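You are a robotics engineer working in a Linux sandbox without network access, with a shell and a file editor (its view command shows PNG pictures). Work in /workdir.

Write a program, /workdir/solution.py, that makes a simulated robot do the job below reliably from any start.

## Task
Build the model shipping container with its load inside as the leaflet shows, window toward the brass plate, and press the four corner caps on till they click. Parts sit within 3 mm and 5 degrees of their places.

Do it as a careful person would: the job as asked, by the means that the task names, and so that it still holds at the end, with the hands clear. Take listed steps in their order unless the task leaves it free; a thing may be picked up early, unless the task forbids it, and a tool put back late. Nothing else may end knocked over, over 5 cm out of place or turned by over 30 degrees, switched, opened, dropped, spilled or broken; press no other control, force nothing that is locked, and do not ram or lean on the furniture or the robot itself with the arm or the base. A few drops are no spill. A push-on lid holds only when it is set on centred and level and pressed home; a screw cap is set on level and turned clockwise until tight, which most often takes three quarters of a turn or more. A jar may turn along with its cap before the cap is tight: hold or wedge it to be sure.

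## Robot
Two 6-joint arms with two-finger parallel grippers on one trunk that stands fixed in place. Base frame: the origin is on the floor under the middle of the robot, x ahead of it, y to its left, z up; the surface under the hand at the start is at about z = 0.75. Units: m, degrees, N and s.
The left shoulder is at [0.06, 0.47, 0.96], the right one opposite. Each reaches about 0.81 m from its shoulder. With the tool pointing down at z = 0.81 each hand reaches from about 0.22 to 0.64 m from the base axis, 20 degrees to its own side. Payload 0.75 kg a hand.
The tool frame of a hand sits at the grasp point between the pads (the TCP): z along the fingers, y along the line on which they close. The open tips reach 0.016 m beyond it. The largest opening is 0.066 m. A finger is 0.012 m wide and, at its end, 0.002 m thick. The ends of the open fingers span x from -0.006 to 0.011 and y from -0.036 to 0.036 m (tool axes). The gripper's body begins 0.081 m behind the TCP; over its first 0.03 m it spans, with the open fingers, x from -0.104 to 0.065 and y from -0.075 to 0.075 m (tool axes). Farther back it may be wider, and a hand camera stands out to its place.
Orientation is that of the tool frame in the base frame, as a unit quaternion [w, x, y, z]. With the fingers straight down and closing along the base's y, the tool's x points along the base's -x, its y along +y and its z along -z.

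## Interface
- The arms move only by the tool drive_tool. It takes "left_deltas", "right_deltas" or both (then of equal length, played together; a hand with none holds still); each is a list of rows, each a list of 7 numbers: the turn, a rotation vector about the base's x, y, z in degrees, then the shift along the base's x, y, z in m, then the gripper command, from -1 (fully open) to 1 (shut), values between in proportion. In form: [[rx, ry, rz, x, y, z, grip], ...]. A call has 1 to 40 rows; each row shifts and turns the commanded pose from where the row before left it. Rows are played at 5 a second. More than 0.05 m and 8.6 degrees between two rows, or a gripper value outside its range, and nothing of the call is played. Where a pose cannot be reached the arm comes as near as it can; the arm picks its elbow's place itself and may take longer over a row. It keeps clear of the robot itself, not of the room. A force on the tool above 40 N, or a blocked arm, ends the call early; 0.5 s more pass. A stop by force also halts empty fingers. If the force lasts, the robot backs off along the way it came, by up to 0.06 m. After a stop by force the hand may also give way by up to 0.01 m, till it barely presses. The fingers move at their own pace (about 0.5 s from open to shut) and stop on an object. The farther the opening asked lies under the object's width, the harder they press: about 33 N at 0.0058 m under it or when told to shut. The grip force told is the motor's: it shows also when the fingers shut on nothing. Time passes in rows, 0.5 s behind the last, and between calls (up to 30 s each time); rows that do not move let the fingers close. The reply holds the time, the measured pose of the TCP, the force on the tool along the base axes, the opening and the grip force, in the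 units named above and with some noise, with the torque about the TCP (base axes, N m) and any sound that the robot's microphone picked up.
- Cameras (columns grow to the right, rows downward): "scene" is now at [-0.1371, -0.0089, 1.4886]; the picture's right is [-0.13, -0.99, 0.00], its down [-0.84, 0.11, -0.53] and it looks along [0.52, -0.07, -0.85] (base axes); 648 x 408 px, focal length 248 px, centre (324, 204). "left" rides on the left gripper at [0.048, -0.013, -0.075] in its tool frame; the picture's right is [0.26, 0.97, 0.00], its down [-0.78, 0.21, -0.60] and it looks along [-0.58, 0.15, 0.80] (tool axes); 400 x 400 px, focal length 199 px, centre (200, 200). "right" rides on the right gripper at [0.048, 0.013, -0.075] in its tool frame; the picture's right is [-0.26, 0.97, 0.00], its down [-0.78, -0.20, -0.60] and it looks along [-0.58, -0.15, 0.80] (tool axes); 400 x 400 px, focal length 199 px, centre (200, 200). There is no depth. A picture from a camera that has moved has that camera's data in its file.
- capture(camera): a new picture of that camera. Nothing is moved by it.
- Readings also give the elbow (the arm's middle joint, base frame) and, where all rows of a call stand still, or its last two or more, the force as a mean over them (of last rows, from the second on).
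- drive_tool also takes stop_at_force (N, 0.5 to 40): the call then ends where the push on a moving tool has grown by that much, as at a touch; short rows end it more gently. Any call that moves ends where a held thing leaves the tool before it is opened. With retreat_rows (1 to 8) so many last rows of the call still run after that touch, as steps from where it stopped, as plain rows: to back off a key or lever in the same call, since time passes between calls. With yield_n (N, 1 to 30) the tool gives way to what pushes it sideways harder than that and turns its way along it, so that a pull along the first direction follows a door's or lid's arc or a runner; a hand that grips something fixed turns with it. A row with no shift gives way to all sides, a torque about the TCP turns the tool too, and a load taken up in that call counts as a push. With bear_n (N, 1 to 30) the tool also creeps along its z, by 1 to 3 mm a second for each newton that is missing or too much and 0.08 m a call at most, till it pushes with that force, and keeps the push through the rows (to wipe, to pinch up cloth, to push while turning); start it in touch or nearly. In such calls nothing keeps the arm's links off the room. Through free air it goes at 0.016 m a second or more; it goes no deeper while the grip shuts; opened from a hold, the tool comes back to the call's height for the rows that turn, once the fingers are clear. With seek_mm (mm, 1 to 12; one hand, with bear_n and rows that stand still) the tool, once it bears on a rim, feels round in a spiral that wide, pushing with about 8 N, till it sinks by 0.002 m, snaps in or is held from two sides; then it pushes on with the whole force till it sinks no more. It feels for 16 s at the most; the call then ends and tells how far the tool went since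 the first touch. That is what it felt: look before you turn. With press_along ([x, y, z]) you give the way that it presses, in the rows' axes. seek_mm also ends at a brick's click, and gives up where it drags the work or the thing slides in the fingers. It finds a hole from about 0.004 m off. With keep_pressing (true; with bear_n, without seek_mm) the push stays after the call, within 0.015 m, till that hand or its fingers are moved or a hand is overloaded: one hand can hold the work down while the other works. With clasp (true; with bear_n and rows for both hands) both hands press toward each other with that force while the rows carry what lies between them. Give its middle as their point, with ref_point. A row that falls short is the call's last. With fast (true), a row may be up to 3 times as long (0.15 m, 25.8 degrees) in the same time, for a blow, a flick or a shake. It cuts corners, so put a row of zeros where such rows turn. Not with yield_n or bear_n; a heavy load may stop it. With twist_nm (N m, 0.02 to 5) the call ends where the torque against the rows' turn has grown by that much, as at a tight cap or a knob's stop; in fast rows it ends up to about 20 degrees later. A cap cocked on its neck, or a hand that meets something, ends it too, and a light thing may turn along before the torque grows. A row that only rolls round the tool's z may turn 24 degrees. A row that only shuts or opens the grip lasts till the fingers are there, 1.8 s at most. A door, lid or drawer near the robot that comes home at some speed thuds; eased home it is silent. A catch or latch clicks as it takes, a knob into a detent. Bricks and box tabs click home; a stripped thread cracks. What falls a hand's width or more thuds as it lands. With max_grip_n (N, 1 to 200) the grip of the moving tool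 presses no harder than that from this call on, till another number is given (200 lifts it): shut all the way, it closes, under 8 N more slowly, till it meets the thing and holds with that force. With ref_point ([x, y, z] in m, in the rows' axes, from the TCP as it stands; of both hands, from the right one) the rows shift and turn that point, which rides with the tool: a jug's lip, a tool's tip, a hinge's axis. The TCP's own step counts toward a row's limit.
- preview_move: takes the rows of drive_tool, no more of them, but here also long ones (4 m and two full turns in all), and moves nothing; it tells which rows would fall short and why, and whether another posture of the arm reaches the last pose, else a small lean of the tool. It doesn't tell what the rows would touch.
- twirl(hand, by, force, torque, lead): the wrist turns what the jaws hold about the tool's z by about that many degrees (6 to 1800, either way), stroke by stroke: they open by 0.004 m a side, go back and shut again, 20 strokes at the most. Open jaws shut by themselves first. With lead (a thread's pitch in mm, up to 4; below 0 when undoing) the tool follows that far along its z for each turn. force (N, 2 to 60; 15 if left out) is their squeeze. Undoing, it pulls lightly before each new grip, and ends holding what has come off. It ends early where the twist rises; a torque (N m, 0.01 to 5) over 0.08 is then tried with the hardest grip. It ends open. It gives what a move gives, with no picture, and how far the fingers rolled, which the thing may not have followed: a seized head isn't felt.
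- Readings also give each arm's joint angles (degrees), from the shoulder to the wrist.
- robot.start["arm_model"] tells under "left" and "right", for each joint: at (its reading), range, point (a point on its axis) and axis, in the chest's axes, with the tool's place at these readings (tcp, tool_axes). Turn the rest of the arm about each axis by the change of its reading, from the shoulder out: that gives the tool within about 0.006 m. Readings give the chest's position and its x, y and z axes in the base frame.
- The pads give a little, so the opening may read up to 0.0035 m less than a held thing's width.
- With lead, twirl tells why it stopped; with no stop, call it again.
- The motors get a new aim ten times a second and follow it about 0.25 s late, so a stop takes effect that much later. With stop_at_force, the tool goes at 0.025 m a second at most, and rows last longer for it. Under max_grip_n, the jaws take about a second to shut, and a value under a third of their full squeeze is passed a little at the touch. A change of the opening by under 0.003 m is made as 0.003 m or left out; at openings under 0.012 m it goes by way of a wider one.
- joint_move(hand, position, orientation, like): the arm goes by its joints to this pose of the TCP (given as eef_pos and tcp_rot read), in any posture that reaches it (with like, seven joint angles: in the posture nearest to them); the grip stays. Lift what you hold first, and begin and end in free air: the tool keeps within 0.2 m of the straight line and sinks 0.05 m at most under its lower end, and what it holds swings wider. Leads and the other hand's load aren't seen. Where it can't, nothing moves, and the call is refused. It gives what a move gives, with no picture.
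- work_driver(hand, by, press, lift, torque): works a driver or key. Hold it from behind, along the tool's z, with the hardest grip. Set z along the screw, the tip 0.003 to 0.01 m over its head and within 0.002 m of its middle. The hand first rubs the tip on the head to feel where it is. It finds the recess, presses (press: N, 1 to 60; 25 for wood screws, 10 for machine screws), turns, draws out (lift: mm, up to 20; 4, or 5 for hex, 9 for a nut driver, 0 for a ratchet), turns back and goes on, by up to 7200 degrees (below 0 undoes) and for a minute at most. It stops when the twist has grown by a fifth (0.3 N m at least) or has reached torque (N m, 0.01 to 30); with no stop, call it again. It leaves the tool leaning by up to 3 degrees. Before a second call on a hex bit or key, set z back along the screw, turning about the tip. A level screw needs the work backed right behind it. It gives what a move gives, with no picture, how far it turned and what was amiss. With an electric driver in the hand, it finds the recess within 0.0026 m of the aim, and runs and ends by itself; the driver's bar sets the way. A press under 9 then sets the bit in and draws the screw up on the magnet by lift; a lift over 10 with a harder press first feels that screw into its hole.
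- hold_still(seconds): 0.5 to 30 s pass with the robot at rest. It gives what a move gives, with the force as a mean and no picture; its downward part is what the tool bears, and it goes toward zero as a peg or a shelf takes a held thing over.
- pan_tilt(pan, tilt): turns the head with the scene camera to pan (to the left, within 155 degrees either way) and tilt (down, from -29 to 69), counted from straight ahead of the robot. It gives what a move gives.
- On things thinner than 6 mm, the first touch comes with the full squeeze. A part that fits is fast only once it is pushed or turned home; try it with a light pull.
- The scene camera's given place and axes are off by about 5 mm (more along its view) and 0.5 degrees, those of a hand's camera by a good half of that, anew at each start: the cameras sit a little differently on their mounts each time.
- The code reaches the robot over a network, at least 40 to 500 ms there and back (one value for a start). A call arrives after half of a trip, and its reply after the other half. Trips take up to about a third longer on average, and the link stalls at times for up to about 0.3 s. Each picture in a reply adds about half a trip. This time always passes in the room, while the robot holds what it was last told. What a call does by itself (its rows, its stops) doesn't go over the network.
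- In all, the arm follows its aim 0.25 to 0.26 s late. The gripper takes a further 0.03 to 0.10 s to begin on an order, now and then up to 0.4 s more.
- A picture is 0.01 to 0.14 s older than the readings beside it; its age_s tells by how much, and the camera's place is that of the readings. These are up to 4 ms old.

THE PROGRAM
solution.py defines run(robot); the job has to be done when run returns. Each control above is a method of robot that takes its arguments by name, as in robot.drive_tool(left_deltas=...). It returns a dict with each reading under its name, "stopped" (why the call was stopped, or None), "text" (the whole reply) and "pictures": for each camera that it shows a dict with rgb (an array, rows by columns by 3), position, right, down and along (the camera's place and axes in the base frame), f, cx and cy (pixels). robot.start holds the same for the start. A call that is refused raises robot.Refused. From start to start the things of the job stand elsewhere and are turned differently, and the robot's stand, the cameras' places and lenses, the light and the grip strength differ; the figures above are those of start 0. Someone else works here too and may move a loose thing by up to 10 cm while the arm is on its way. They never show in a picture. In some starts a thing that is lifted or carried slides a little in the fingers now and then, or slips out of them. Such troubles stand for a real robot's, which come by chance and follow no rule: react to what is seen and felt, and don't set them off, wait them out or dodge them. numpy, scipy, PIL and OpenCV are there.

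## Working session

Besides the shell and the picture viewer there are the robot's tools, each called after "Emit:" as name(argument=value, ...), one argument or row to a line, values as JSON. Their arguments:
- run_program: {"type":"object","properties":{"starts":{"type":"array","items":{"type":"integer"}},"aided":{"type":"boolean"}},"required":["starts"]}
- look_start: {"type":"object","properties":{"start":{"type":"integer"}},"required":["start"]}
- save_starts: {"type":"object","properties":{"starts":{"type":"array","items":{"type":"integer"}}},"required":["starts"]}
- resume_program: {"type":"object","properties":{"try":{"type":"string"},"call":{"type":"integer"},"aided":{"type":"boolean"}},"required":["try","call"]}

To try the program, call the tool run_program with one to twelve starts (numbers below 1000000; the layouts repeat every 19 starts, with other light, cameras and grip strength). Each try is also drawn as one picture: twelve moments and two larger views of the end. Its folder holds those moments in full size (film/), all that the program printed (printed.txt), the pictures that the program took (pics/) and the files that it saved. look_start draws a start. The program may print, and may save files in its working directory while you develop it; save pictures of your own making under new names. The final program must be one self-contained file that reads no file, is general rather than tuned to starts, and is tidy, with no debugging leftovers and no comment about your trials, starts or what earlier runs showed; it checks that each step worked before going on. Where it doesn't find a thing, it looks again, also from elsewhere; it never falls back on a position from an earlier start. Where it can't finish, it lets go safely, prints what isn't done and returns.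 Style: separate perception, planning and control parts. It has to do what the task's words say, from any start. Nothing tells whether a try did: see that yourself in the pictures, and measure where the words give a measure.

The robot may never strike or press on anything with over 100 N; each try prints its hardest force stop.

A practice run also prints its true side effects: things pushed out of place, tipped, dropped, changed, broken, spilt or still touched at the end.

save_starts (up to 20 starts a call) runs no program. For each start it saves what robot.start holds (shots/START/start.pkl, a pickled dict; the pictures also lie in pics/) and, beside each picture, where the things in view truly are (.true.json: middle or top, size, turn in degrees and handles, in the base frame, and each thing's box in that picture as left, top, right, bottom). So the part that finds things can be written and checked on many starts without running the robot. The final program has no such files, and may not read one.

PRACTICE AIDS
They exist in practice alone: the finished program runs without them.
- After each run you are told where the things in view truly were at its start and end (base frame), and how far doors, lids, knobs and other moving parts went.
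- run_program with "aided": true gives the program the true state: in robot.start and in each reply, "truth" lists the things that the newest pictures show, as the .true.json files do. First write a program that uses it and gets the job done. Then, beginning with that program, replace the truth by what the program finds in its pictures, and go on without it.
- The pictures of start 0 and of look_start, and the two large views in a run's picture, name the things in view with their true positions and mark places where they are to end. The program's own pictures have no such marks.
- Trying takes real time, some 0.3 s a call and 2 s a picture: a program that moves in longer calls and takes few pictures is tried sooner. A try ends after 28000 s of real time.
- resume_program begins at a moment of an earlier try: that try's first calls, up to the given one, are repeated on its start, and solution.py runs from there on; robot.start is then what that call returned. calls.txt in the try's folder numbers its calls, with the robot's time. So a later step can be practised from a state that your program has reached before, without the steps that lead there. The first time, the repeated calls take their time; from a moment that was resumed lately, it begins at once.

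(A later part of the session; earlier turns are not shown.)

```bash
cd /workdir && cat src/80_move.py src/85_scout.py
```

```text
# ======================================================================================
# Control: the link to the robot, and moving one arm
# ======================================================================================

class Link:
    """Calls the robot and hands its readings on to the belief."""

    def __init__(self, robot, belief):
        self.robot, self.belief, self.clicked = robot, belief, False
        self.lenses, self.offsets = dict(robot.start["pictures"]), {name: [] for name in SIDES}
        self.read(robot.start)

    def call(self, control, **arguments):
        try:
            reply = getattr(self.robot, control)(**arguments)
        except self.robot.Refused as refusal:
            raise Trouble(f"{control} was refused ({refusal})") from None
        self.clicked |= any(sound in reply["text"] for sound in ("click", "snap"))
        if "left_eef_pos" in reply:
            self.read(reply)
        return reply

    def read(self, reply):
        for name, hand in self.belief.hands.items():
            matrix = Rotation.from_quat(np.roll(reply[f"{name}_tcp_rot"], -1)).as_matrix()
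            joints = np.delete(reply[f"{name}_joint angles"], 2) * DEG
            joints = hand.parent.chain.fit(joints, pose(reply[f"{name}_eef_pos"], matrix))
            self.belief.read(hand, joints, reply[f"{name}_gripper_width"])

    def capture(self, name):
        """A picture. A hand camera's place tells whether the arm has crept since its last reading."""
        data = self.lenses[name] = self.call("capture", camera=name)["pictures"][name]
        if name in SIDES:
            hand, tool = self.belief.hands[name], camera_pose(data) @ inverse(CAMERA_MOUNT[name])
            read = hand.parent.chain.tool(hand.parent.joints)
            self.offsets[name].append(np.r_[twist_between(tool, read)[:3], (read - tool)[:3, 3]])
            offset = np.median(self.offsets[name], 0)
            tool = shifted(tool @ turn(offset[:3]), offset[3:])
            self.belief.read(hand, hand.parent.chain.solve(tool), hand.opening)
        return data


def eased(rows):
    """Shares of a way that takes so many rows at full speed, with a gentle start and end."""
    count = np.arange(int(np.ceil(rows)) + 2) + 0.5
    speeds = np.minimum(np.minimum(count, count[::-1]) / 2, 1)
    return np.cumsum(speeds) / speeds.sum()


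class Arm:
    """Moves one arm. A joint stays off its command by a lag that depends on which way it turns.

    LAGS holds these for both ways, and SAGS what gravity adds to them for each metre of lever.
    """

    LAGS = np.array([[-0.15, -0.27, 0.03, -0.14, -0.13, -0.18], [0.12, 0, 0.73, 0.2, 0.3, 0.13]]) * DEG
    SAGS = np.array([[0, 1.36, 0, 2.9, 1.3, 0], [0, 4.1, 0, 2.9, 1.3, 0]]) * DEG
    SCATTER = np.array([0.08, 0.14, 0.17, 0.11, 0.15, 0.13]) * DEG
    STIFFNESS = np.array([58, 260, 240, 80, 90, 9])
    CHOICES = np.array(list(itertools.product((0, 1), repeat=6))[1:])

    def __init__(self, link, space, hand):
        self.link, self.space, self.hand, self.chain = link, space, hand, hand.parent.chain
        self.learnt, self.aim, self.sent, self.grip = np.zeros((2, 6)), None, None, -1.0
        self.home = self.chain.solve(pose((0.36, 0.5 * self.chain.side, 1.05), DOWN))

    @property
    def joints(self):
        return self.hand.parent.joints

    def band(self, joints):
        """The command under which the joints rest at these angles, and by how much it can vary."""
        tool, points, axes = self.chain.forward(joints)
        levers = np.cross(np.repeat([points[3], tool[:3, 3]], 3, 0) - points, axes)[:, 2]
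        forward, backward = self.LAGS + self.SAGS * levers + self.learnt
        return joints - (backward + forward) / 2, (backward - forward) / 2

    def jump(self, joints):
        """Goes by the robot's own joint move, after which the command is known exactly."""
        self.aim = self.band(joints)[0]
        self.sent = self.chain.tool(self.aim)
        self.link.call("joint_move", hand=self.hand.name, position=self.sent[:3, 3].tolist(),
                       orientation=np.roll(Rotation.from_matrix(self.sent[:3, :3]).as_quat(), 1).tolist(),
                       like=np.insert(self.aim / DEG, 2, 0).tolist())

    def rows_to(self, start, end):
        """Rows are taken in rounded numbers, so each makes up for what the last one left."""
        tool = self.chain.tool(end)
        turned, shift = (rot_vector(tool @ inverse(self.sent)) / DEG).round(2), (tool - self.sent)[:3, 3].round(4)
        if norm(turned) < 8.4 and norm(shift) < 0.049:
            self.sent = pose(self.sent[:3, 3] + shift, rot(turned * DEG) @ self.sent[:3, :3])
            return [np.r_[turned, shift, self.grip].tolist()]
        return self.rows_to(start, (start + end) / 2) + self.rows_to((start + end) / 2, end)

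    def command(self, aims, **options):
        """Plays commanded joint angles, one to a row."""
        rows = [row for start, end in zip([self.aim, *aims], aims) for row in self.rows_to(start, end)]
        self.aim = aims[-1]
        for first in range(0, len(rows), 40):
            options[f"{self.hand.name}_deltas"] = rows[first:first + 40]
            stop = self.link.call("drive_tool", **options)["stopped"]
            if stop:
                with contextlib.suppress(Trouble):
                    self.jump(self.joints)
                raise Trouble(f"the {self.hand.name} arm was stopped ({stop})")

    def bend(self, force):
        """How far the commands must lead the joints for the tool to exert that force."""
        return force @ self.chain.jacobian(self.joints)[3:] / self.STIFFNESS

    def follow(self, path, force=None, relax=True):
        """Takes the joints along a path. Give a force (or zeros) wherever the tool may touch something."""
        steps = np.diff([self.joints, *path], axis=0)
        ways = np.clip(steps / (0.004 * DEG), -1, 1) * (np.abs(steps).sum(0) > 0.02 * DEG)
        rests, halves = np.swapaxes([self.band(joints) for joints in (self.joints, *path)], 0, 1)
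        leads = ways * halves[1:] + (0 if force is None else self.bend(force))
        aims = rests[1:] + leads
        self.command([rests[0] + 0.7 * leads[0], *aims, aims[-1], aims[-1]] + [rests[-1]] * relax)
        if force is None:
            way = ways[-1] * (np.abs(steps[-3:].sum(0)) > 0.08 * DEG)
            error = np.clip(self.joints - path[-1], -0.4 * DEG, 0.4 * DEG)
            self.learnt = 0.97 * self.learnt + (0.12 * np.abs(way) + 0.06 * np.array([way, -way])) * error

    def relax(self):
        self.command([self.band(self.joints)[0]] * 2)

    def travel(self, goal):
        """Goes to these joint angles, around whatever is in the way, and slowly down among the things."""
        path, balls = [self.joints], self.space.balls(self.hand)
        for stop in self.space.route(self.hand, goal):
            tools = np.array([self.chain.tool(joints) for joints in np.linspace(path[-1], stop, 5)])
            twists = np.array([twist_between(first, second) for first, second in zip(tools, tools[1:])])
            rows = 4 * max(norm(twists[:, :3], 1).max() / (7.5 * DEG), norm(twists[:, 3:], 1).max() / (40 * MM))
            first, last = lowest_points(tools[::4], balls)
            if last < TABLE + ROD_TOP:
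                rows = max(rows, (first - last) / (12 * MM))
            if rows > 0.02:
                path += list(path[-1] + eased(rows)[:, None] * (stop - path[-1]))
        if len(path) > 1:
            self.follow(np.array(path[1:]))

    def park(self):
        if norm(self.joints - self.home) > 8 * DEG:
            self.travel(self.home)

    def line(self, tool, stride):
        start = self.hand.pose
        twist = twist_between(start, tool)
        shares = eased(max(norm(twist[3:]) / stride, norm(twist[:3]) / (4 * DEG)))
        path = self.hand.joints_for(np.array([nudge(start, twist * share) for share in shares]))
        if not np.isfinite(strain(path, 6 * DEG)).all():
            raise Trouble(f"the {self.hand.name} arm does not reach")
        return path

    def straight(self, tool, stride=12 * MM, force=None):
        self.follow(self.line(tool, stride), force)

    def rise(self, shift):
        """Moves clear of what the tool may touch, as far along the shift as the arm reaches."""
        tools = np.array([shifted(self.hand.pose, shift * share) for share in np.linspace(1, 0, 9)])
        self.straight(tools[np.isfinite(strain(self.hand.joints_for(tools), 6 * DEG)).argmax()], 8 * MM, np.zeros(3))

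    def trim(self, goal, local, tolerances, force=None):
        """One small move of a frame that rides on the tool, by those joints whose scatter is worth it."""
        now = self.hand.pose @ local
        error = twist_between(now, goal) / tolerances
        rows = adjoint(inverse(shifted(now, -self.hand.pose[:3, 3]))) @ self.chain.jacobian(self.joints)
        rows = rows / tolerances[:, None] * self.CHOICES[:, None]
        across = rows.transpose(0, 2, 1)
        steps = np.linalg.solve(across @ rows + np.eye(6) / (3 * DEG) ** 2, (across @ error)[..., None])
        costs = ((error - (rows @ steps)[..., 0]) ** 2).sum(1) + ((rows * self.SCATTER) ** 2).sum((1, 2))
        self.follow(self.joints + steps[costs.argmin()].T, force)

    def settle(self, goal, local, tolerances, tries, force=None):
        """Brings a frame that rides on the tool within the tolerances of the goal, if so many moves do it."""
        for _ in range(tries):
            error = np.abs(twist_between(self.hand.pose @ local, goal))
            if (error < tolerances).all():
                break
            if norm(error[3:]) > 5 * MM or norm(error[:3]) > 2.5 * DEG:
                self.straight(goal @ inverse(local), 8 * MM, force)
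            else:
                self.trim(goal, local, tolerances, force)
        note("settled", _, twist_between(goal, self.hand.pose @ local) / spread(1, 1, 1, 1))

    def swung(self, joints, local, drop):
        """The joints after the shoulder alone, which adds no scatter sideways, has lowered a frame on the tool."""
        point = (self.hand.pose_at(joints) @ local)[:3, 3]
        rate = np.cross(self.chain.forward(joints)[2][1], point - self.chain.shoulder)[2]
        return joints - np.eye(6)[1] * drop / rate

    def swing(self, local, drop, force=None):
        self.follow(np.linspace(self.joints, self.swung(self.joints, local, drop), 4)[1:], force)

    def drag(self, tools):
        """Follows the tool poses against a drag, which it learns on the way."""
        force = 6 * unit((tools[-1] - tools[0])[:3, 3])
        for part in np.array_split(self.hand.joints_for(np.array(tools[1:] + tools[-1:] * 4)), len(tools) // 4 + 1):
            self.follow(part, force, relax=False)
            rows = self.chain.jacobian(self.joints)[3:] / np.sqrt(self.STIFFNESS)
            behind = (self.chain.tool(part[-1]) - self.chain.tool(self.joints))[:3, 3]
            force = force + 0.6 * np.linalg.solve(rows @ rows.T, behind)
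            note("drag", behind / MM, force)
            if norm(force) > 26:
                break
        self.relax()

    def open(self, width):
        if abs(self.hand.opening - width) > 1.5 * MM or self.grip == 1:
            self.grip = max(1 - 2 * float(width) / WIDEST, -1.0)
            self.command([self.aim] * 2)

    def shut(self, squeeze=200):
        self.grip = 1.0
        self.command([self.aim] * (3 if squeeze > 30 else 8), max_grip_n=squeeze)

    def holds(self, width):
        return self.grip == 1 and max(width - 4.5 * MM, width / 2) < self.hand.opening < width + 2 * MM


# ======================================================================================
# Control: looking
# ======================================================================================

class Scout:
    """Moves the cameras to where they tell most, and keeps track of the things.

    usual: how well the model fits the pictures of each hand when it is where it is thought to be.
    """

    PATCH = np.mgrid[-0.06:0.07:0.03, -0.06:0.07:0.03, 0:0.05:0.04].reshape(3, -1).T

    def __init__(self, link, space, arms):
        self.link, self.space, self.arms, self.belief = link, space, arms, space.belief
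        self.sight = Sight(self.belief)
        self.finder, self.viewer = Finder(self.sight), Viewer(space)
        self.plinth, self.brass = self.belief.add(PLINTH, np.eye(4), np.zeros(6)), 0
        self.head_angles, self.strictness, self.usual = [(0, 55), (-12, 50), (12, 50)], 1.0, {}

    def hand_for(self, point):
        return self.belief.hands["left" if point[1] > -0.03 else "right"]

    def snap(self, hand):
        return self.sight.picture(self.link.capture(hand.name), hand)

    def go_and_look(self, hand, target, points, distances, **wishes):
        """Takes a hand to the best place to see the points from."""
        sample = Picture(self.link.lenses[hand.name], hand.camera, hand)
        self.arms[hand].travel(self.viewer.choose(sample, target, points, distances, **wishes))

    def clear(self, hand):
        """Parks a hand, unless it holds something. The other one goes first if it hangs over it."""
        other = self.belief.other(hand)
        offset = (other.pose - hand.pose)[:3, 3]
        if not self.belief.held(hand):
            if offset[2] > 0 and norm(offset) < 0.3 and not self.belief.held(other):
                with contextlib.suppress(Trouble):
                    self.arms[other].park()
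            self.arms[hand].park()

    def view(self, hand, target, points, distances, **wishes):
        """A picture from the best place to see the points from, by the other hand if that one is not free."""
        hand = self.belief.other(hand) if self.belief.held(hand) else hand
        self.clear(self.belief.other(hand))
        self.go_and_look(hand, target, points, distances, **wishes)
        return self.snap(hand)

    def overview(self):
        """A picture of the whole table, each from a slightly different angle."""
        for hand in self.arms:
            self.clear(hand)
        pan, tilt = self.head_angles.pop(0)
        self.head_angles.append((pan, tilt))
        self.link.call("pan_tilt", pan=pan, tilt=tilt)
        return self.sight.picture(self.link.capture("scene"))

    def model(self):
        return [self.plinth] + [thing for thing in self.belief.things if thing.parent is self.plinth and thing.sure]

    def model_fit(self, traces):
        """How well the traces of a picture bear out the model, and by how many points."""
        traces, back = [traces[thing] for thing in self.model() if thing in traces], inverse(self.plinth.pose)
        if not traces:
            return 0, 0
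        tangents = np.vstack([trace.tangents @ (back @ trace.thing.pose)[:3, :3].T for trace in traces])
        return balanced_mean(np.concatenate([trace.hits for trace in traces]), tangents), len(tangents)

    def view_plinth(self, hand, **wishes):
        place = self.plinth.pose
        return self.view(hand, apply(place, Z * 30 * MM), apply(place, PLINTH.sketches[60][0][:, 0]), (0.19, 0.23),
                         high=True, **wishes)

    def spot_plinth(self, picture):
        """Takes the plinth to be where a search of the whole picture finds it, turned as little as may be."""
        found = min(self.finder.plinth(picture) @ PLINTH.turns, key=lambda place: norm(place - self.plinth.pose))
        self.belief.put(self.plinth, None, found, spread(0.03, 0, 0, 0.3))

    def measure_model(self, picture):
        """Whether a picture shows the whole model. If that is not clearly where it was, it is searched for."""
        best, state = 0.8 * self.usual[picture.hand], None
        for look, doubt in (None, 0.02), (None, 0.25), (lambda: picture, 1), (self.overview, 1):
            with self.belief.trial():
                if look:
                    self.spot_plinth(look())
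                self.belief.loosen(self.plinth, doubt * spread(0, 3, 10, 0))
                with self.sight.being_strict():
                    fit, count = self.model_fit(self.sight.observe(picture, self.model()))
                if fit > best and count > 150:
                    best, state = fit, self.belief.save()
            if best > 0.9 * self.usual[picture.hand]:
                break
        if state:
            self.belief.restore(state)
        return bool(state)

    def locate_plinth(self, hand):
        """Measures the model anew."""
        for roll in 0, 60, -60, 0:
            with contextlib.suppress(Trouble):
                if self.measure_model(self.view_plinth(hand, near=np.eye(6)[5] * roll * DEG if roll else None)):
                    return
            hand = self.belief.other(hand)
        raise Trouble("the plinth is not to be made out")

    def calibrate(self, hand):
        """Looks at the plinth with the wrist turned in several ways, which tells the errors of the arm.

        If the pictures do not all agree in the end, the plinth is searched for and it begins again.
        """
        for bar in 0.72, 0.68, 0.64, 0.6, 0.56:
            pictures, saved = [], self.belief.save()
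            for forearm, roll in (0, 0), (-35, -70), (35, -30), (35, 90), (-35, 40):
                joints = np.array([0, 0, 0, forearm, 0, roll]) * DEG
                pictures.append(self.view_plinth(hand, earlier=pictures, near=joints))
                if self.sight.refine(self.plinth, pictures[-1:]) < Sight.GOOD:
                    break
            with self.belief.trial():
                fits = [self.sight.refine(self.plinth, [picture]) for picture in pictures]
            note("calibration", np.array(fits))
            if len(fits) == 5 and min(fits) > bar:
                self.usual[hand] = np.mean(fits)
                self.brass += sum(self.finder.brass_side(self.plinth, picture) for picture in pictures)
                return pictures
            self.belief.restore(saved)
            self.glimpse_plinth()
        raise Trouble(f"the {hand.name} camera does not make out the plinth")

    def glimpse_plinth(self):
        """Finds the plinth in a picture of the whole table, and gives that."""
        picture = self.overview()
        self.spot_plinth(picture)
        self.belief.loosen(self.plinth, spread(0, 1.5, 8, 0))
        self.sight.observe(picture)
        return picture

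    def sweep(self, spots, earlier=()):
        """Pictures of the table around the spots, as far as they can be had."""
        pictures = []
        for spot in spots:
            with contextlib.suppress(Trouble):
                pictures.append(self.view(self.hand_for(spot), spot, spot + self.PATCH, (0.16, 0.2), high=True,
                                          earlier=[*earlier, *pictures]))
                self.sight.observe(pictures[-1])
        return pictures

    def survey(self):
        """Finds the plinth, calibrates both arms on it, and finds the boards and the parts."""
        for arm in self.arms.values():
            arm.jump(arm.home)
        pictures = [self.glimpse_plinth()]
        centre = self.plinth.middle
        self.space.zones.append(Fixture(LEAFLET, pose((centre[0] - 0.04, centre[1], TABLE))))
        for name, side in SIDES.items():
            pictures += self.calibrate(self.belief.hands[name])
            steps = np.array([(-7, -9), (7, -9), (7, 0), (7, 8), (-7, 8), (-7, 0)]) * (0.01, 0.01 * side)
            pictures += self.sweep(self.finder.wood_middle(pictures[0], centre, side) + np.c_[steps, [30 * MM] * 6])
        self.face_brass_plate()
        self.find_all(pictures, centre)

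    def face_brass_plate(self):
        """Turns the plinth's frame so that the brass plate is on its -y side."""
        for hand, side in itertools.product(self.arms, (-1, 1)):
            if abs(self.brass) < 1.5:
                face = apply(self.plinth.pose, np.array([(x, 67 * side, 6) for x in range(-100, 101, 20)]) * MM)
                with contextlib.suppress(Trouble):
                    picture = self.view(hand, face[5], face, (0.16, 0.2, 0.24), facing=[self.plinth.pose[:3, 1]],
                                        high=True)
                    self.track_plinth(picture)
                    self.brass += self.finder.brass_side(self.plinth, picture)
        note("brass", self.brass)
        if abs(self.brass) < 1.5:
            raise Trouble("the brass plate is nowhere to be seen")
        if self.brass > 0:
            self.belief.reframe(self.plinth, PLINTH.turns[1])

    def find_all(self, pictures, centre):
        area = Finder.AREA[::3]
        for side in SIDES.values():
            near = (np.abs(area[:, :2] - centre[:2] - (-0.04, 0.3 * side)) < (0.13, 0.14)).all(1)
            self.finder.find(pictures, BOARD, 1, area[near])
        self.finder.outline_table(pictures)
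        for kind in PARTS:
            for thing in self.finder.find(pictures, kind, kind.count, self.finder.area()):
                thing.sure = self.convincing(thing) and tilt_of(thing.pose) < 8 * DEG
        for thing in [thing for thing in self.belief.things if thing.kind in PARTS and not self.convincing(thing)]:
            self.refind(thing)
        for kind in PARTS:
            while len(self.belief.all(kind)) < kind.count and self.search(kind):
                pass
        racked = [thing for thing in self.belief.things if thing.kind in WALLS + (POST,) and thing.pose[2, 2] > 0.9]
        self.belief.fixtures += [Fixture(thing.kind.rack, thing.pose) for thing in racked]

    @staticmethod
    def convincing(thing):
        return thing is not None and thing.worth > (1.25 if thing.kind in WALLS else 1.45)

    def haunts(self, kind, near):
        """Groups of spots to look at for a thing: near the point given, where its colour shows, and everywhere."""
        if near is not None:
            yield np.r_[near[:2], TABLE + 20 * MM] + np.array([(-4, 0, 0), (3, 5, 0), (3, -5, 0)]) * 0.01
        scene = self.overview()
        self.sight.observe(scene)
        yield from self.finder.hints(scene, kind, 3)[:, None] + np.array([(-2, 0, 0), (2, 0, 0)]) * 0.01
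        spots = np.mgrid[0.3:0.62:0.14, -0.56:0.6:0.14, 0:1].reshape(3, -1).T + Z * (TABLE + 20 * MM)
        spots = spots[self.belief.table_room(spots) > -30 * MM]
        rows = [spots[spots[:, 1] == y] for y in np.unique(spots[:, 1])]
        yield from sorted(rows, key=lambda row: abs(row[0, 1] - (0 if near is None else near[1])))

    def search(self, kind, near=None, doubtful=None):
        """Looks for one more thing of that kind. If none is convincing, the best of the doubtful ones is taken."""
        earlier = []
        for spots in self.haunts(kind, near):
            pictures = self.sweep(spots)
            found = self.finder.find(pictures + earlier, kind, 1, self.finder.area(spots, 0.14))
            thing, earlier = self.inspect(found[0]) if found else None, pictures
            if self.convincing(thing):
                return thing
            if thing:
                self.belief.remove(thing)
                doubtful = max(thing, doubtful or thing, key=lambda thing: thing.worth)
        if doubtful:
            return self.inspect(self.belief.add(kind, doubtful.pose, spread(2, 2, 1.5, 1.5)))
        return None

    def inspect(self, thing):
        """Finds a loose part anew from close by. Gives None if it is not about there."""
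        kind, middle, pictures = thing.kind, thing.middle, []
        points, distances = apply(thing.pose, kind.sketches[60][0][:, 0]), np.array([0.07, 0.1]) + kind.shape.radius
        for facing in [thing.pose[:3, 2]], None, [X, Y]:
            with contextlib.suppress(Trouble):
                pictures.append(self.view(self.hand_for(middle), middle, points, distances, earlier=pictures,
                                          facing=facing))
                self.sight.observe(pictures[-1], [other for other in self.belief.things if other is not thing])
        self.belief.remove(thing)
        for found in self.finder.find(pictures, kind, 1, self.finder.area(middle[None], 0.11), askew=True):
            found.sure = norm(found.middle - middle) < 50 * MM
            return found
        return None

    def refind(self, thing):
        """Finds a loose part anew: first from close by, and if it is not there, farther and farther around."""
        found = self.inspect(thing)
        if self.convincing(found):
            return found
        if found:
            self.belief.remove(found)
        return self.search(thing.kind, thing.middle, found)

    def confirm(self, thing, hand):
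        """Measures a part that is about to be taken. False if it is not about where it was.

        Less is asked of the fit each time that it has fallen short.
        """
        picture, tipped = self.snap(hand), tilt_of(thing.pose) > 4 * DEG or thing.kind in WALLS
        self.belief.loosen(thing, spread(2 * tipped, 3, 3, 1 * tipped), pose(thing.middle))
        bar = Sight.GOOD + self.strictness * (0.1 if thing.kind in WALLS else 0.28)
        thing.sure = share_fitting([self.sight.observe(picture).get(thing)])[0] > bar
        self.strictness = 1.0 if thing.sure else self.strictness / 2
        if thing.sure and thing.parent is None:
            self.finder.settle(thing, [picture])
        return thing.sure

    def track_plinth(self, picture):
        """Absorbs a picture of the model, which may have been pushed a little, or moved. Gives the traces."""
        things = [thing for thing in self.belief.things if not isinstance(thing.parent, Hand)]
        usual, outcomes = self.usual[picture.hand], []
        for sigmas, handicap in (spread(0, 0.1, 0.25, 0), 0), (spread(0, 2, 5, 0), 0.06):
            with self.belief.trial():
                self.belief.loosen(self.plinth, sigmas)
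                traces = self.sight.observe(picture, things)
                fit, count = self.model_fit(traces)
                outcomes.append((fit - handicap, count, traces, self.belief.save()))
            if (0.92 * usual - fit) * count < 12:
                break
        note("track", usual, *[np.array(outcome[:2]) for outcome in outcomes]) if len(outcomes) > 1 else 0
        fit, count, traces, state = max(outcomes, key=lambda outcome: outcome[0])
        if (0.78 * usual - fit) * count > 12:
            raise Moved("the model has been moved")
        self.belief.restore(state)
        self.usual[picture.hand] += 0.1 * (fit - usual) * (count > 150)
        for thing, trace in traces.items():
            thing.missed = 0 if trace.fit > Sight.GOOD else thing.missed + (len(trace.points) > 30)
        return traces

    def study(self, thing):
        """Measures a part of the model from two sides. Gives how well the pictures bear it out."""
        points, pictures = apply(thing.pose, thing.kind.sketches[60][0][:, 0]), []
        for _ in range(2):
            pictures.append(self.view(self.hand_for(thing.middle), thing.middle, points, (0.09, 0.13, 0.18),
                                      earlier=pictures))
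            self.track_plinth(pictures[-1])
        return self.sight.reconsider(thing, pictures, pose(thing.middle), (spread(3, 3, 2, 3), spread(1, 1, 1, 1)), 0.15)

    def twist_of(self, post):
        """Looks at a post from above. Gives how far it is twisted on its rod."""
        marks = POST.shape.marks[:, 0]
        points = apply(post.pose, marks[marks[:, 2] > POST.height - 4 * MM])
        self.track_plinth(self.view(self.hand_for(post.middle), points.mean(0), points, (0.07, 0.1, 0.13), facing=[Z]))
        note("twist", post.local[:3, 3], yaw_of(post.local) / DEG, np.sqrt(self.belief.doubt(post, post.parent)[2, 2]) / DEG)
        return abs(yaw_of(post.local))

    def watch(self, thing, eyes):
        """Measures the model and a held part, which may have slid in the fingers, by the cameras of those hands."""
        pictures = [self.snap(hand) for hand in eyes]
        for picture in pictures:
            self.track_plinth(picture)
        self.sight.reconsider(thing, pictures, thing.parent.pose @ pose(PADS), (SLIDE, 1.5 * CREEP), 0.2 / len(eyes))

    def post_lookout(self, thing):
        """Puts the free hand where it sees the lower corners of a held part. Gives the hands that see the part."""
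        holder, marks = thing.parent, thing.shape.marks[:, 0]
        points, facing = apply(shifted(thing.pose, -8 * MM * Z), marks), None
        chosen = points[:, 2] < points[:, 2].min() + 10 * MM
        if thing.kind in WALLS + (ROOF,):
            chosen = (marks[:, 2] < 8 * MM) & (np.abs(marks[:, 0]) > thing.shape.high[0] - 15 * MM)
        else:
            facing = [holder.pose[:3, 1], 0.8 * np.cross(holder.pose[:3, 1], Z)]
        points = points[chosen][::chosen.sum() // 40 + 1] + (facing is not None) * 8 * MM * Z
        try:
            self.go_and_look(self.belief.other(holder), points.mean(0), points, (0.09, 0.13, 0.17, 0.22, 0.28, 0.35),
                             facing=facing)
        except Trouble:
            return [holder]
        return [holder, self.belief.other(holder)]
```

```bash
cd /workdir && cat src/00_head.py src/20_kit.py src/40_belief.py
```

```text
"""Builds the model shipping container of the leaflet with two arms.

The file has five parts: geometry (poses, the kit, the arms), perception (pictures, a filter that
calibrates the arms and follows every part, the search for parts), planning (free space, grasps,
paths, where to slide the plinth), control (moves, grips, insertions) and the job itself.
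Lengths are in metres and angles in radians unless a name says otherwise.
"""
import contextlib
import functools
import itertools

import cv2
import numpy as np
from scipy.linalg import block_diag
from scipy.optimize import linear_sum_assignment
from scipy.spatial import ConvexHull, cKDTree
from scipy.spatial.transform import Rotation

MM = 1e-3
DEG = np.pi / 180
X, Y, Z = np.eye(3)


class Trouble(Exception):
    """A step did not work out."""


class Moved(Trouble):
    """The model is not where it was."""


def note(*items):
    pass


# ======================================================================================
# Geometry: poses
# ======================================================================================

def norm(v, axis=None):
    return np.linalg.norm(v, axis=axis)


def unit(v):
    return np.asarray(v, float) / max(norm(v), 1e-12)


def rot(vector):
    return cv2.Rodrigues(np.asarray(vector, float))[0]


def rot_vector(matrix):
    return Rotation.from_matrix(matrix[:3, :3]).as_rotvec()


def pose(position=(0, 0, 0), matrix=None):
    result = np.eye(4)
    result[:3, 3] = position
    if matrix is not None:
        result[:3, :3] = matrix
    return result


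def turn(vector):
    return pose(matrix=rot(vector))


def flat_pose(x, y, z, yaw):
    return pose((x, y, z), rot(Z * yaw))


def shifted(frame, shift):
    """The frame moved by a shift given in the base frame."""
    return pose(frame[:3, 3] + shift, frame[:3, :3])


def inverse(frame):
    return pose(-frame[:3, :3].T @ frame[:3, 3], frame[:3, :3].T)


def apply(frame, points):
    return points @ frame[:3, :3].T + frame[:3, 3]


def yaw_of(frame):
    return np.arctan2(frame[1, 0], frame[0, 0])


def tilt_of(frame):
    return np.arccos(np.clip(frame[2, 2], -1, 1))


def nudge(frame, twist):
    """The frame after a small turn and shift along its own axes."""
    return frame @ pose(twist[3:], rot(twist[:3]))


def twist_between(first, second):
    step = inverse(first) @ second
    return np.r_[rot_vector(step), step[:3, 3]]


def blend(first, second, share):
    return nudge(first, twist_between(first, second) * share)


def adjoint(frame):
    """Maps a twist along the frame's own axes to one in the base frame."""
    x, y, z = frame[:3, 3]
    result = np.zeros((6, 6))
    result[:3, :3] = result[3:, 3:] = frame[:3, :3]
    result[3:, :3] = np.array([[0, -z, y], [z, 0, -x], [-y, x, 0]]) @ frame[:3, :3]
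    return result


def turn_onto(source, target):
    """The shortest rotation that takes one direction to another."""
    axis = np.cross(source, target)
    return rot(unit(axis) * np.arctan2(norm(axis), np.dot(source, target)))


def levelled(frame):
    """The rotation nearest to the frame's in which one of its axes stands upright."""
    upward = frame[:3, np.abs(frame[2, :3]).argmax()]
    return (turn_onto(upward * np.sign(upward[2]), Z) @ frame[:3, :3]).round(9)


# ======================================================================================
# Geometry: the kit. Each origin is the middle of the thing's underside.
# ======================================================================================

TABLE = 0.75
RACK_FLOOR = TABLE + 4 * MM
RODS = [(x, y) for x in (-113, 113) for y in (-43, 43)]
ROD_TOP = 122 * MM


class Kind:
    """One sort of thing: how many there are, their colour and shape, and how they are gripped.

    folds: in how many turns about its axis it looks alike (0 if it is round).
    cue: a colour and a height on the axis where that shows.
    tipped: by how many degrees it may lie tipped over. reversible: whether both ends are alike.
    grip: the height on the axis where the pads take it, and its width there, in millimetres.
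    solid: a simpler shape to keep clear of. squeeze: the most force that the fingers may use, in newtons.
    """

    def __init__(self, name, count, colour, folds, shape, grip=(0, 0), cue=None, tipped=(), reversible=False,
                 solid=None, squeeze=200):
        self.name, self.count, self.colour, self.folds, self.shape = name, count, colour, folds, shape
        self.height, self.solid, self.reversible, self.squeeze = shape.high[2], solid or shape, reversible, squeeze
        self.grip_height, self.width = np.array(grip) * MM
        self.cue = cue or (colour, self.height / 2)
        self.sketches = {count: shape.sketch(count) for count in (60, 200)}
        self.filling, self.bulk = shape.filling(24, 1 * MM), self.solid.filling(24, 1 * MM)
        self.stances = [self.resting(rot(Y * angle * DEG)) for angle in (0, *tipped)]
        ends = [np.eye(4), pose(Z * self.height, rot(Y * np.pi))][:1 + reversible]
        self.turns = np.array([end @ turn(Z * 2 * np.pi * share / (folds or 24))
                               for end in ends for share in range(folds or 24)])

    def resting(self, matrix):
        """The pose with that rotation in which the thing rests on the origin, its middle above it."""
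        middle, lowest = matrix @ self.shape.middle, (self.shape.marks[:, 0] @ matrix[2]).min()
        return pose((-middle[0], -middle[1], -lowest if matrix[2, 2] < 1 else 0), matrix)


def panel(name, colour, half_length, glazed=False, bars=()):
    plate = block(half_length, 1.9, 0, 84)
    shape = Shape([plate] + [hollow(half_length - 9, 1.9, 4.5, 79.5)] * glazed,
                  stripes=[(x + side, y, 8, 38) for x in bars for side in (-0.9, 0.9) for y in (-1.9, 1.9)])
    kind = Kind(name, 1, colour, 2, shape, grip=(72, 3.8), cue=(colour, 82 * MM if glazed else 50 * MM),
                solid=Shape([plate]), squeeze=22 if glazed else 200)
    kind.rack = Shape([block(0.8 * half_length, 2.7, 8, 20, 0, y) for y in (-5.3, 5.3)])
    return kind


PLINTH = Kind("plinth", 1, "plinth", 2, Shape(
    [block(134.6, 65.5, 0.5, 12.7), block(121.9, 51.9, 12.7, 22.7)]
    + [hollow(25.8, 25.8, 17.7, 22.7, x, 0) for x in (-64, 0, 64)]
    + [block(2.85, 2.85, 22.7, 107.4, x, y) for x, y in RODS],
    [(x, y, 2.8, 107.4, 121.5) for x, y in RODS]), cue=("plinth", 18 * MM))
ROD = Kind("rod", 4, "plinth", 4, Shape([block(2.85, 2.85, 22.7, 107.4)]), grip=(44, 5.7))
BOARD = Kind("board", 2, "wood", 2, Shape([block(150, 130, 0, 12)]))
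PALLET = Kind("pallet", 3, "wood", 4, Shape([block(24.9, 24.9, 0, 16), hollow(18.85, 18.85, 11, 16)]),
              grip=(13.5, 49.8), tipped=(90, 180))
BIN = Kind("bin", 2, "green", 4, Shape(
    [block(18, 18, 0, 4.5), block(21.8, 21.8, 4.5, 33), hollow(18.85, 18.85, 29, 33)]),
    grip=(23, 43.6), tipped=(90, 180), squeeze=14)
MARBLE = Kind("marble block", 1, "white", 4, Shape([block(17.8, 17.8, 0, 46)]), grip=(33, 35.6), tipped=(90,),
              reversible=True)
DRUM = Kind("drum", 1, "red", 0, Shape(cylinders=[(0, 0, 17.6, 0, 48)]), grip=(33, 35.2), tipped=(90,),
            reversible=True)
POST = Kind("post", 4, "blue", 4, Shape(
    [block(8.85, 8.85, 0, 85), hollow(3.4, 3.4, 0, 85)]
    + [hollow(2.6, 2.25, 0, 85, 0, y) for y in (-6.75, 6.75)]
    + [hollow(2.25, 2.6, 0, 85, x, 0) for x in (-6.75, 6.75)]),
    grip=(70, 17.7), tipped=(90,), reversible=True, solid=Shape([block(8.85, 8.85, 0, 85)]))
POST.rack = Shape([block(3, 3, 0, 16)])
SHORT_WALL, LONG_WALL = panel("short wall", "blue", 37.4), panel("long wall", "blue", 107.4)
DOOR, WINDOW = panel("door", "ivory", 37.4, bars=(-22, -9, 9, 22)), panel("window", "sky", 107.4, glazed=True)
ROOF = Kind("roof", 1, "blue", 2, Shape(
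    [block(122, 52, 0, 4), block(30, 10, 4, 22)], holes=[(x, y, 3.4, 4) for x, y in RODS]),
    grip=(14, 20), cue=("yellow", 14 * MM))
CAP = Kind("cap", 4, "orange", 0, Shape(cylinders=[(0, 0, 8.35, 0, 13.5)]), grip=(8.7, 16.7), tipped=(90,))
WALLS = (SHORT_WALL, LONG_WALL, DOOR, WINDOW)
PARTS = (ROOF, LONG_WALL, WINDOW, SHORT_WALL, BIN, DRUM, POST, DOOR, MARBLE, CAP, PALLET)


# ======================================================================================
# Perception: one Kalman filter over the arms' errors, the cameras' mounts and all things
# ======================================================================================

def spread(tilt, yaw, across, up):
    """Standard deviations for the six entries of a twist, from degrees and millimetres."""
    return np.array([tilt * DEG, tilt * DEG, yaw * DEG, across * MM, across * MM, up * MM])


class Frame:
    """A pose relative to a parent frame (None is the base), with its six entries in the filter."""

    def __init__(self, parent, local):
        self.parent, self.local, self.slot = parent, local, None

    @property
    def pose(self):
        return self.local if self.parent is None else self.parent.pose @ self.local

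    def jacobian(self, size):
        """How the filter's entries move this frame, as a twist in the base frame."""
        result = np.zeros((6, size)) if self.parent is None else self.parent.jacobian(size)
        result[:, self.slot] += adjoint(self.pose)
        return result

    def state(self):
        return self.local

    def correct(self, start, change):
        self.local = nudge(start, change)


class Thing(Frame):
    """A thing that is measured. worth: how well the pictures bore it out when it was found.

    sure: whether its place is known well. missed: how many pictures in a row have failed to show it there.
    width: how far apart the fingers are that hold it.
    """

    def __init__(self, kind, local):
        super().__init__(None, local)
        self.kind, self.shape, self.solid = kind, kind.shape, kind.solid
        self.worth, self.sure, self.missed, self.width = 0.0, False, 0, kind.width

    @property
    def middle(self):
        return apply(self.pose, self.shape.middle)


class Fixture:
    """Something in the way that is not measured."""

    def __init__(self, shape, place):
        self.shape, self.solid, self.pose = shape, shape, place


class Linkage:
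    """Where an arm's links put the tool, given the readings and the errors of its joints and base."""

    def __init__(self, chain):
        self.chain, self.joints, self.errors, self.slot = chain, np.zeros(6), np.zeros(9), None

    @property
    def pose(self):
        return self.pose_at(self.joints)

    def pose_at(self, joints):
        return shifted(self.chain.tool(joints + self.errors[:6]), self.errors[6:])

    def joints_for(self, tools):
        tools = np.array(tools)
        tools[..., :3, 3] -= self.errors[6:]
        return self.chain.solve(tools) - self.errors[:6]

    def jacobian(self, size):
        _, points, axes = self.chain.forward(self.joints + self.errors[:6])
        result = np.zeros((6, size))
        result[:, self.slot] = np.c_[np.c_[axes, np.cross(points + self.errors[6:], axes)].T, np.eye(6)[:, 3:]]
        return result

    def state(self):
        return self.errors

    def correct(self, start, change):
        self.errors = start + change


class Hand(Frame):
    """The true tool frame: the linkage's, but for a small error that changes with the posture."""

    WOBBLE = spread(0.1, 0.1, 0.3, 0.3)

    def __init__(self, name):
        super().__init__(Linkage(Chain(SIDES[name])), np.eye(4))
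        self.name, self.opening = name, WIDEST
        self.camera = Frame(self, CAMERA_MOUNT[name])

    def pose_at(self, joints):
        return self.parent.pose_at(joints) @ self.local

    def joints_for(self, tools):
        return self.parent.joints_for(tools @ inverse(self.local))

    def limbs(self):
        elbow, wrist = self.parent.chain.forward(self.parent.joints + self.parent.errors[:6])[1][2:4]
        return [Fixture(gripper_shape(round(self.opening / MM)), self.pose),
                Fixture(FOREARM_SHAPE, pose(wrist, turn_onto(Z, elbow - wrist)))]


class Belief:
    """What is known of the robot and the things, and how well."""

    def __init__(self):
        self.cov, self.members, self.things, self.fixtures = np.zeros((0, 0)), [], [], []
        self.table_sides = np.array([[-1.0, 0, 0.25]])
        self.hands = {name: Hand(name) for name in SIDES}
        for hand in self.hands.values():
            self.enter(hand.parent, np.r_[np.array([1.3, 0.6, 0.6, 2.6, 1.8, 2.6]) * DEG, [1.2 * MM] * 3])
            self.enter(hand, hand.WOBBLE)
            self.enter(hand.camera, spread(0.35, 0.35, 2.5, 3))

    def enter(self, member, sigmas):
        size = len(self.cov)
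        member.slot = slice(size, size + len(sigmas))
        self.cov = np.pad(self.cov, (0, len(sigmas)))
        self.members.append(member)
        self.reset(member, sigmas)
        return member

    def add(self, kind, place, sigmas):
        self.things.append(self.enter(Thing(kind, place), sigmas))
        return self.things[-1]

    def remove(self, thing):
        self.things.remove(thing)
        self.members.remove(thing)
        self.cov = np.delete(np.delete(self.cov, thing.slot, 0), thing.slot, 1)
        for member in self.members:
            if member.slot.start > thing.slot.start:
                member.slot = slice(member.slot.start - 6, member.slot.stop - 6)

    def save(self):
        return self.cov.copy(), list(self.things), [(member, member.state()) for member in self.members]

    def restore(self, saved):
        """Takes back the measurements made and the things added since the state was saved."""
        self.cov, self.things, self.members = saved[0].copy(), list(saved[1]), [member for member, _ in saved[2]]
        for member, state in saved[2]:
            member.correct(state, np.zeros(member.slot.stop - member.slot.start))

    @contextlib.contextmanager
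    def trial(self):
        saved = self.save()
        yield
        self.restore(saved)

    def all(self, kind):
        return [thing for thing in self.things if thing.kind is kind]

    def other(self, hand):
        return next(other for other in self.hands.values() if other is not hand)

    def held(self, hand):
        return next((thing for thing in self.things if thing.parent is hand), None)

    def bodies(self, hand=None):
        """All things and fixtures, and the arm that this hand may meet."""
        return self.things + self.fixtures + (self.other(hand).limbs() if hand else [])

    def table_room(self, points):
        """How far inside the table's edge each point lies."""
        return -(points[:, :2] @ self.table_sides[:, :2].T + self.table_sides[:, 2]).max(1)

    def reset(self, member, sigmas):
        self.cov[member.slot] = self.cov[:, member.slot] = 0
        self.loosen(member, sigmas)

    def loosen(self, member, sigmas, axes=None):
        """Adds doubt along the member's own axes, or along those of a pose in the base frame."""
        root = np.diag(sigmas) if axes is None else adjoint(inverse(member.pose) @ axes) * sigmas
        self.cov[member.slot, member.slot] += root @ root.T

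    def put(self, thing, parent, place, sigmas):
        """Takes the thing to be at that place in the base frame, riding on the parent."""
        thing.parent, thing.local = parent, place if parent is None else inverse(parent.pose) @ place
        self.reset(thing, sigmas)

    def reframe(self, thing, step):
        """Turns the frame of a thing by one of the turns that leave it looking the same."""
        change = np.eye(len(self.cov))
        change[thing.slot, thing.slot] = adjoint(inverse(step))
        thing.local, self.cov = thing.local @ step, change @ self.cov @ change.T

    def read(self, hand, joints, opening):
        """Takes new readings of an arm; the farther it went, the less is known of its wobble."""
        kept = np.exp(-norm((joints - hand.parent.joints) * [5, 5, 4, 2, 2, 1.5]))
        hand.parent.joints, hand.opening = joints, opening
        hand.local = blend(np.eye(4), hand.local, kept)
        self.cov[hand.slot] *= kept
        self.cov[:, hand.slot] *= kept
        self.loosen(hand, hand.WOBBLE * np.sqrt(1 - kept ** 2))

    def relation(self, frame, other):
        """How the filter's entries move the frame against another, as a twist along its own axes."""
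        size = len(self.cov)
        return adjoint(inverse(frame.pose)) @ (frame.jacobian(size) - (other.jacobian(size) if other else 0))

    def doubt(self, frame, other):
        rows = self.relation(frame, other)
        return rows @ self.cov @ rows.T

    def update(self, camera, measure, rounds, hints=()):
        """An iterated update. measure(round) gives (thing, information, pull) against the camera.

        Hints are (thing, twist) pairs: where a search found things, for the first round to start from.
        """
        starts, change = [member.state() for member in self.members], np.zeros(len(self.cov))
        shrink = 0
        for step in range(-1 if hints else 0, rounds):
            firm = np.diag(spread(0.3, 0.3, 0.3, 0.3) ** -2)
            found = [(thing, firm, firm @ twist) for thing, twist in hints] if step < 0 else measure(step)
            if not found:
                break
            rows = np.vstack([self.relation(thing, camera) for thing, _, _ in found])
            information = block_diag(*[item[1] for item in found])
            pull = np.concatenate([item[2] for item in found]) + information @ rows @ change
            reach = self.cov @ rows.T
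            gain = reach @ np.linalg.inv(np.eye(len(rows)) + information @ rows @ reach)
            change, shrink = gain @ pull, gain @ information @ reach.T
            for member, start in zip(self.members, starts):
                member.correct(start, change[member.slot])
        self.cov = self.cov - shrink
        self.cov = (self.cov + self.cov.T) / 2

    def pin(self, thing, place, sigmas, against=None):
        """Takes it as measured that the thing is at that place, with these errors along the base's axes."""
        axes = block_diag(place[:3, :3], place[:3, :3])
        information = axes.T @ np.diag(sigmas ** -2.0) @ axes
        self.update(against, lambda step: [(thing, information, information @ twist_between(thing.pose, place))], 2)
```

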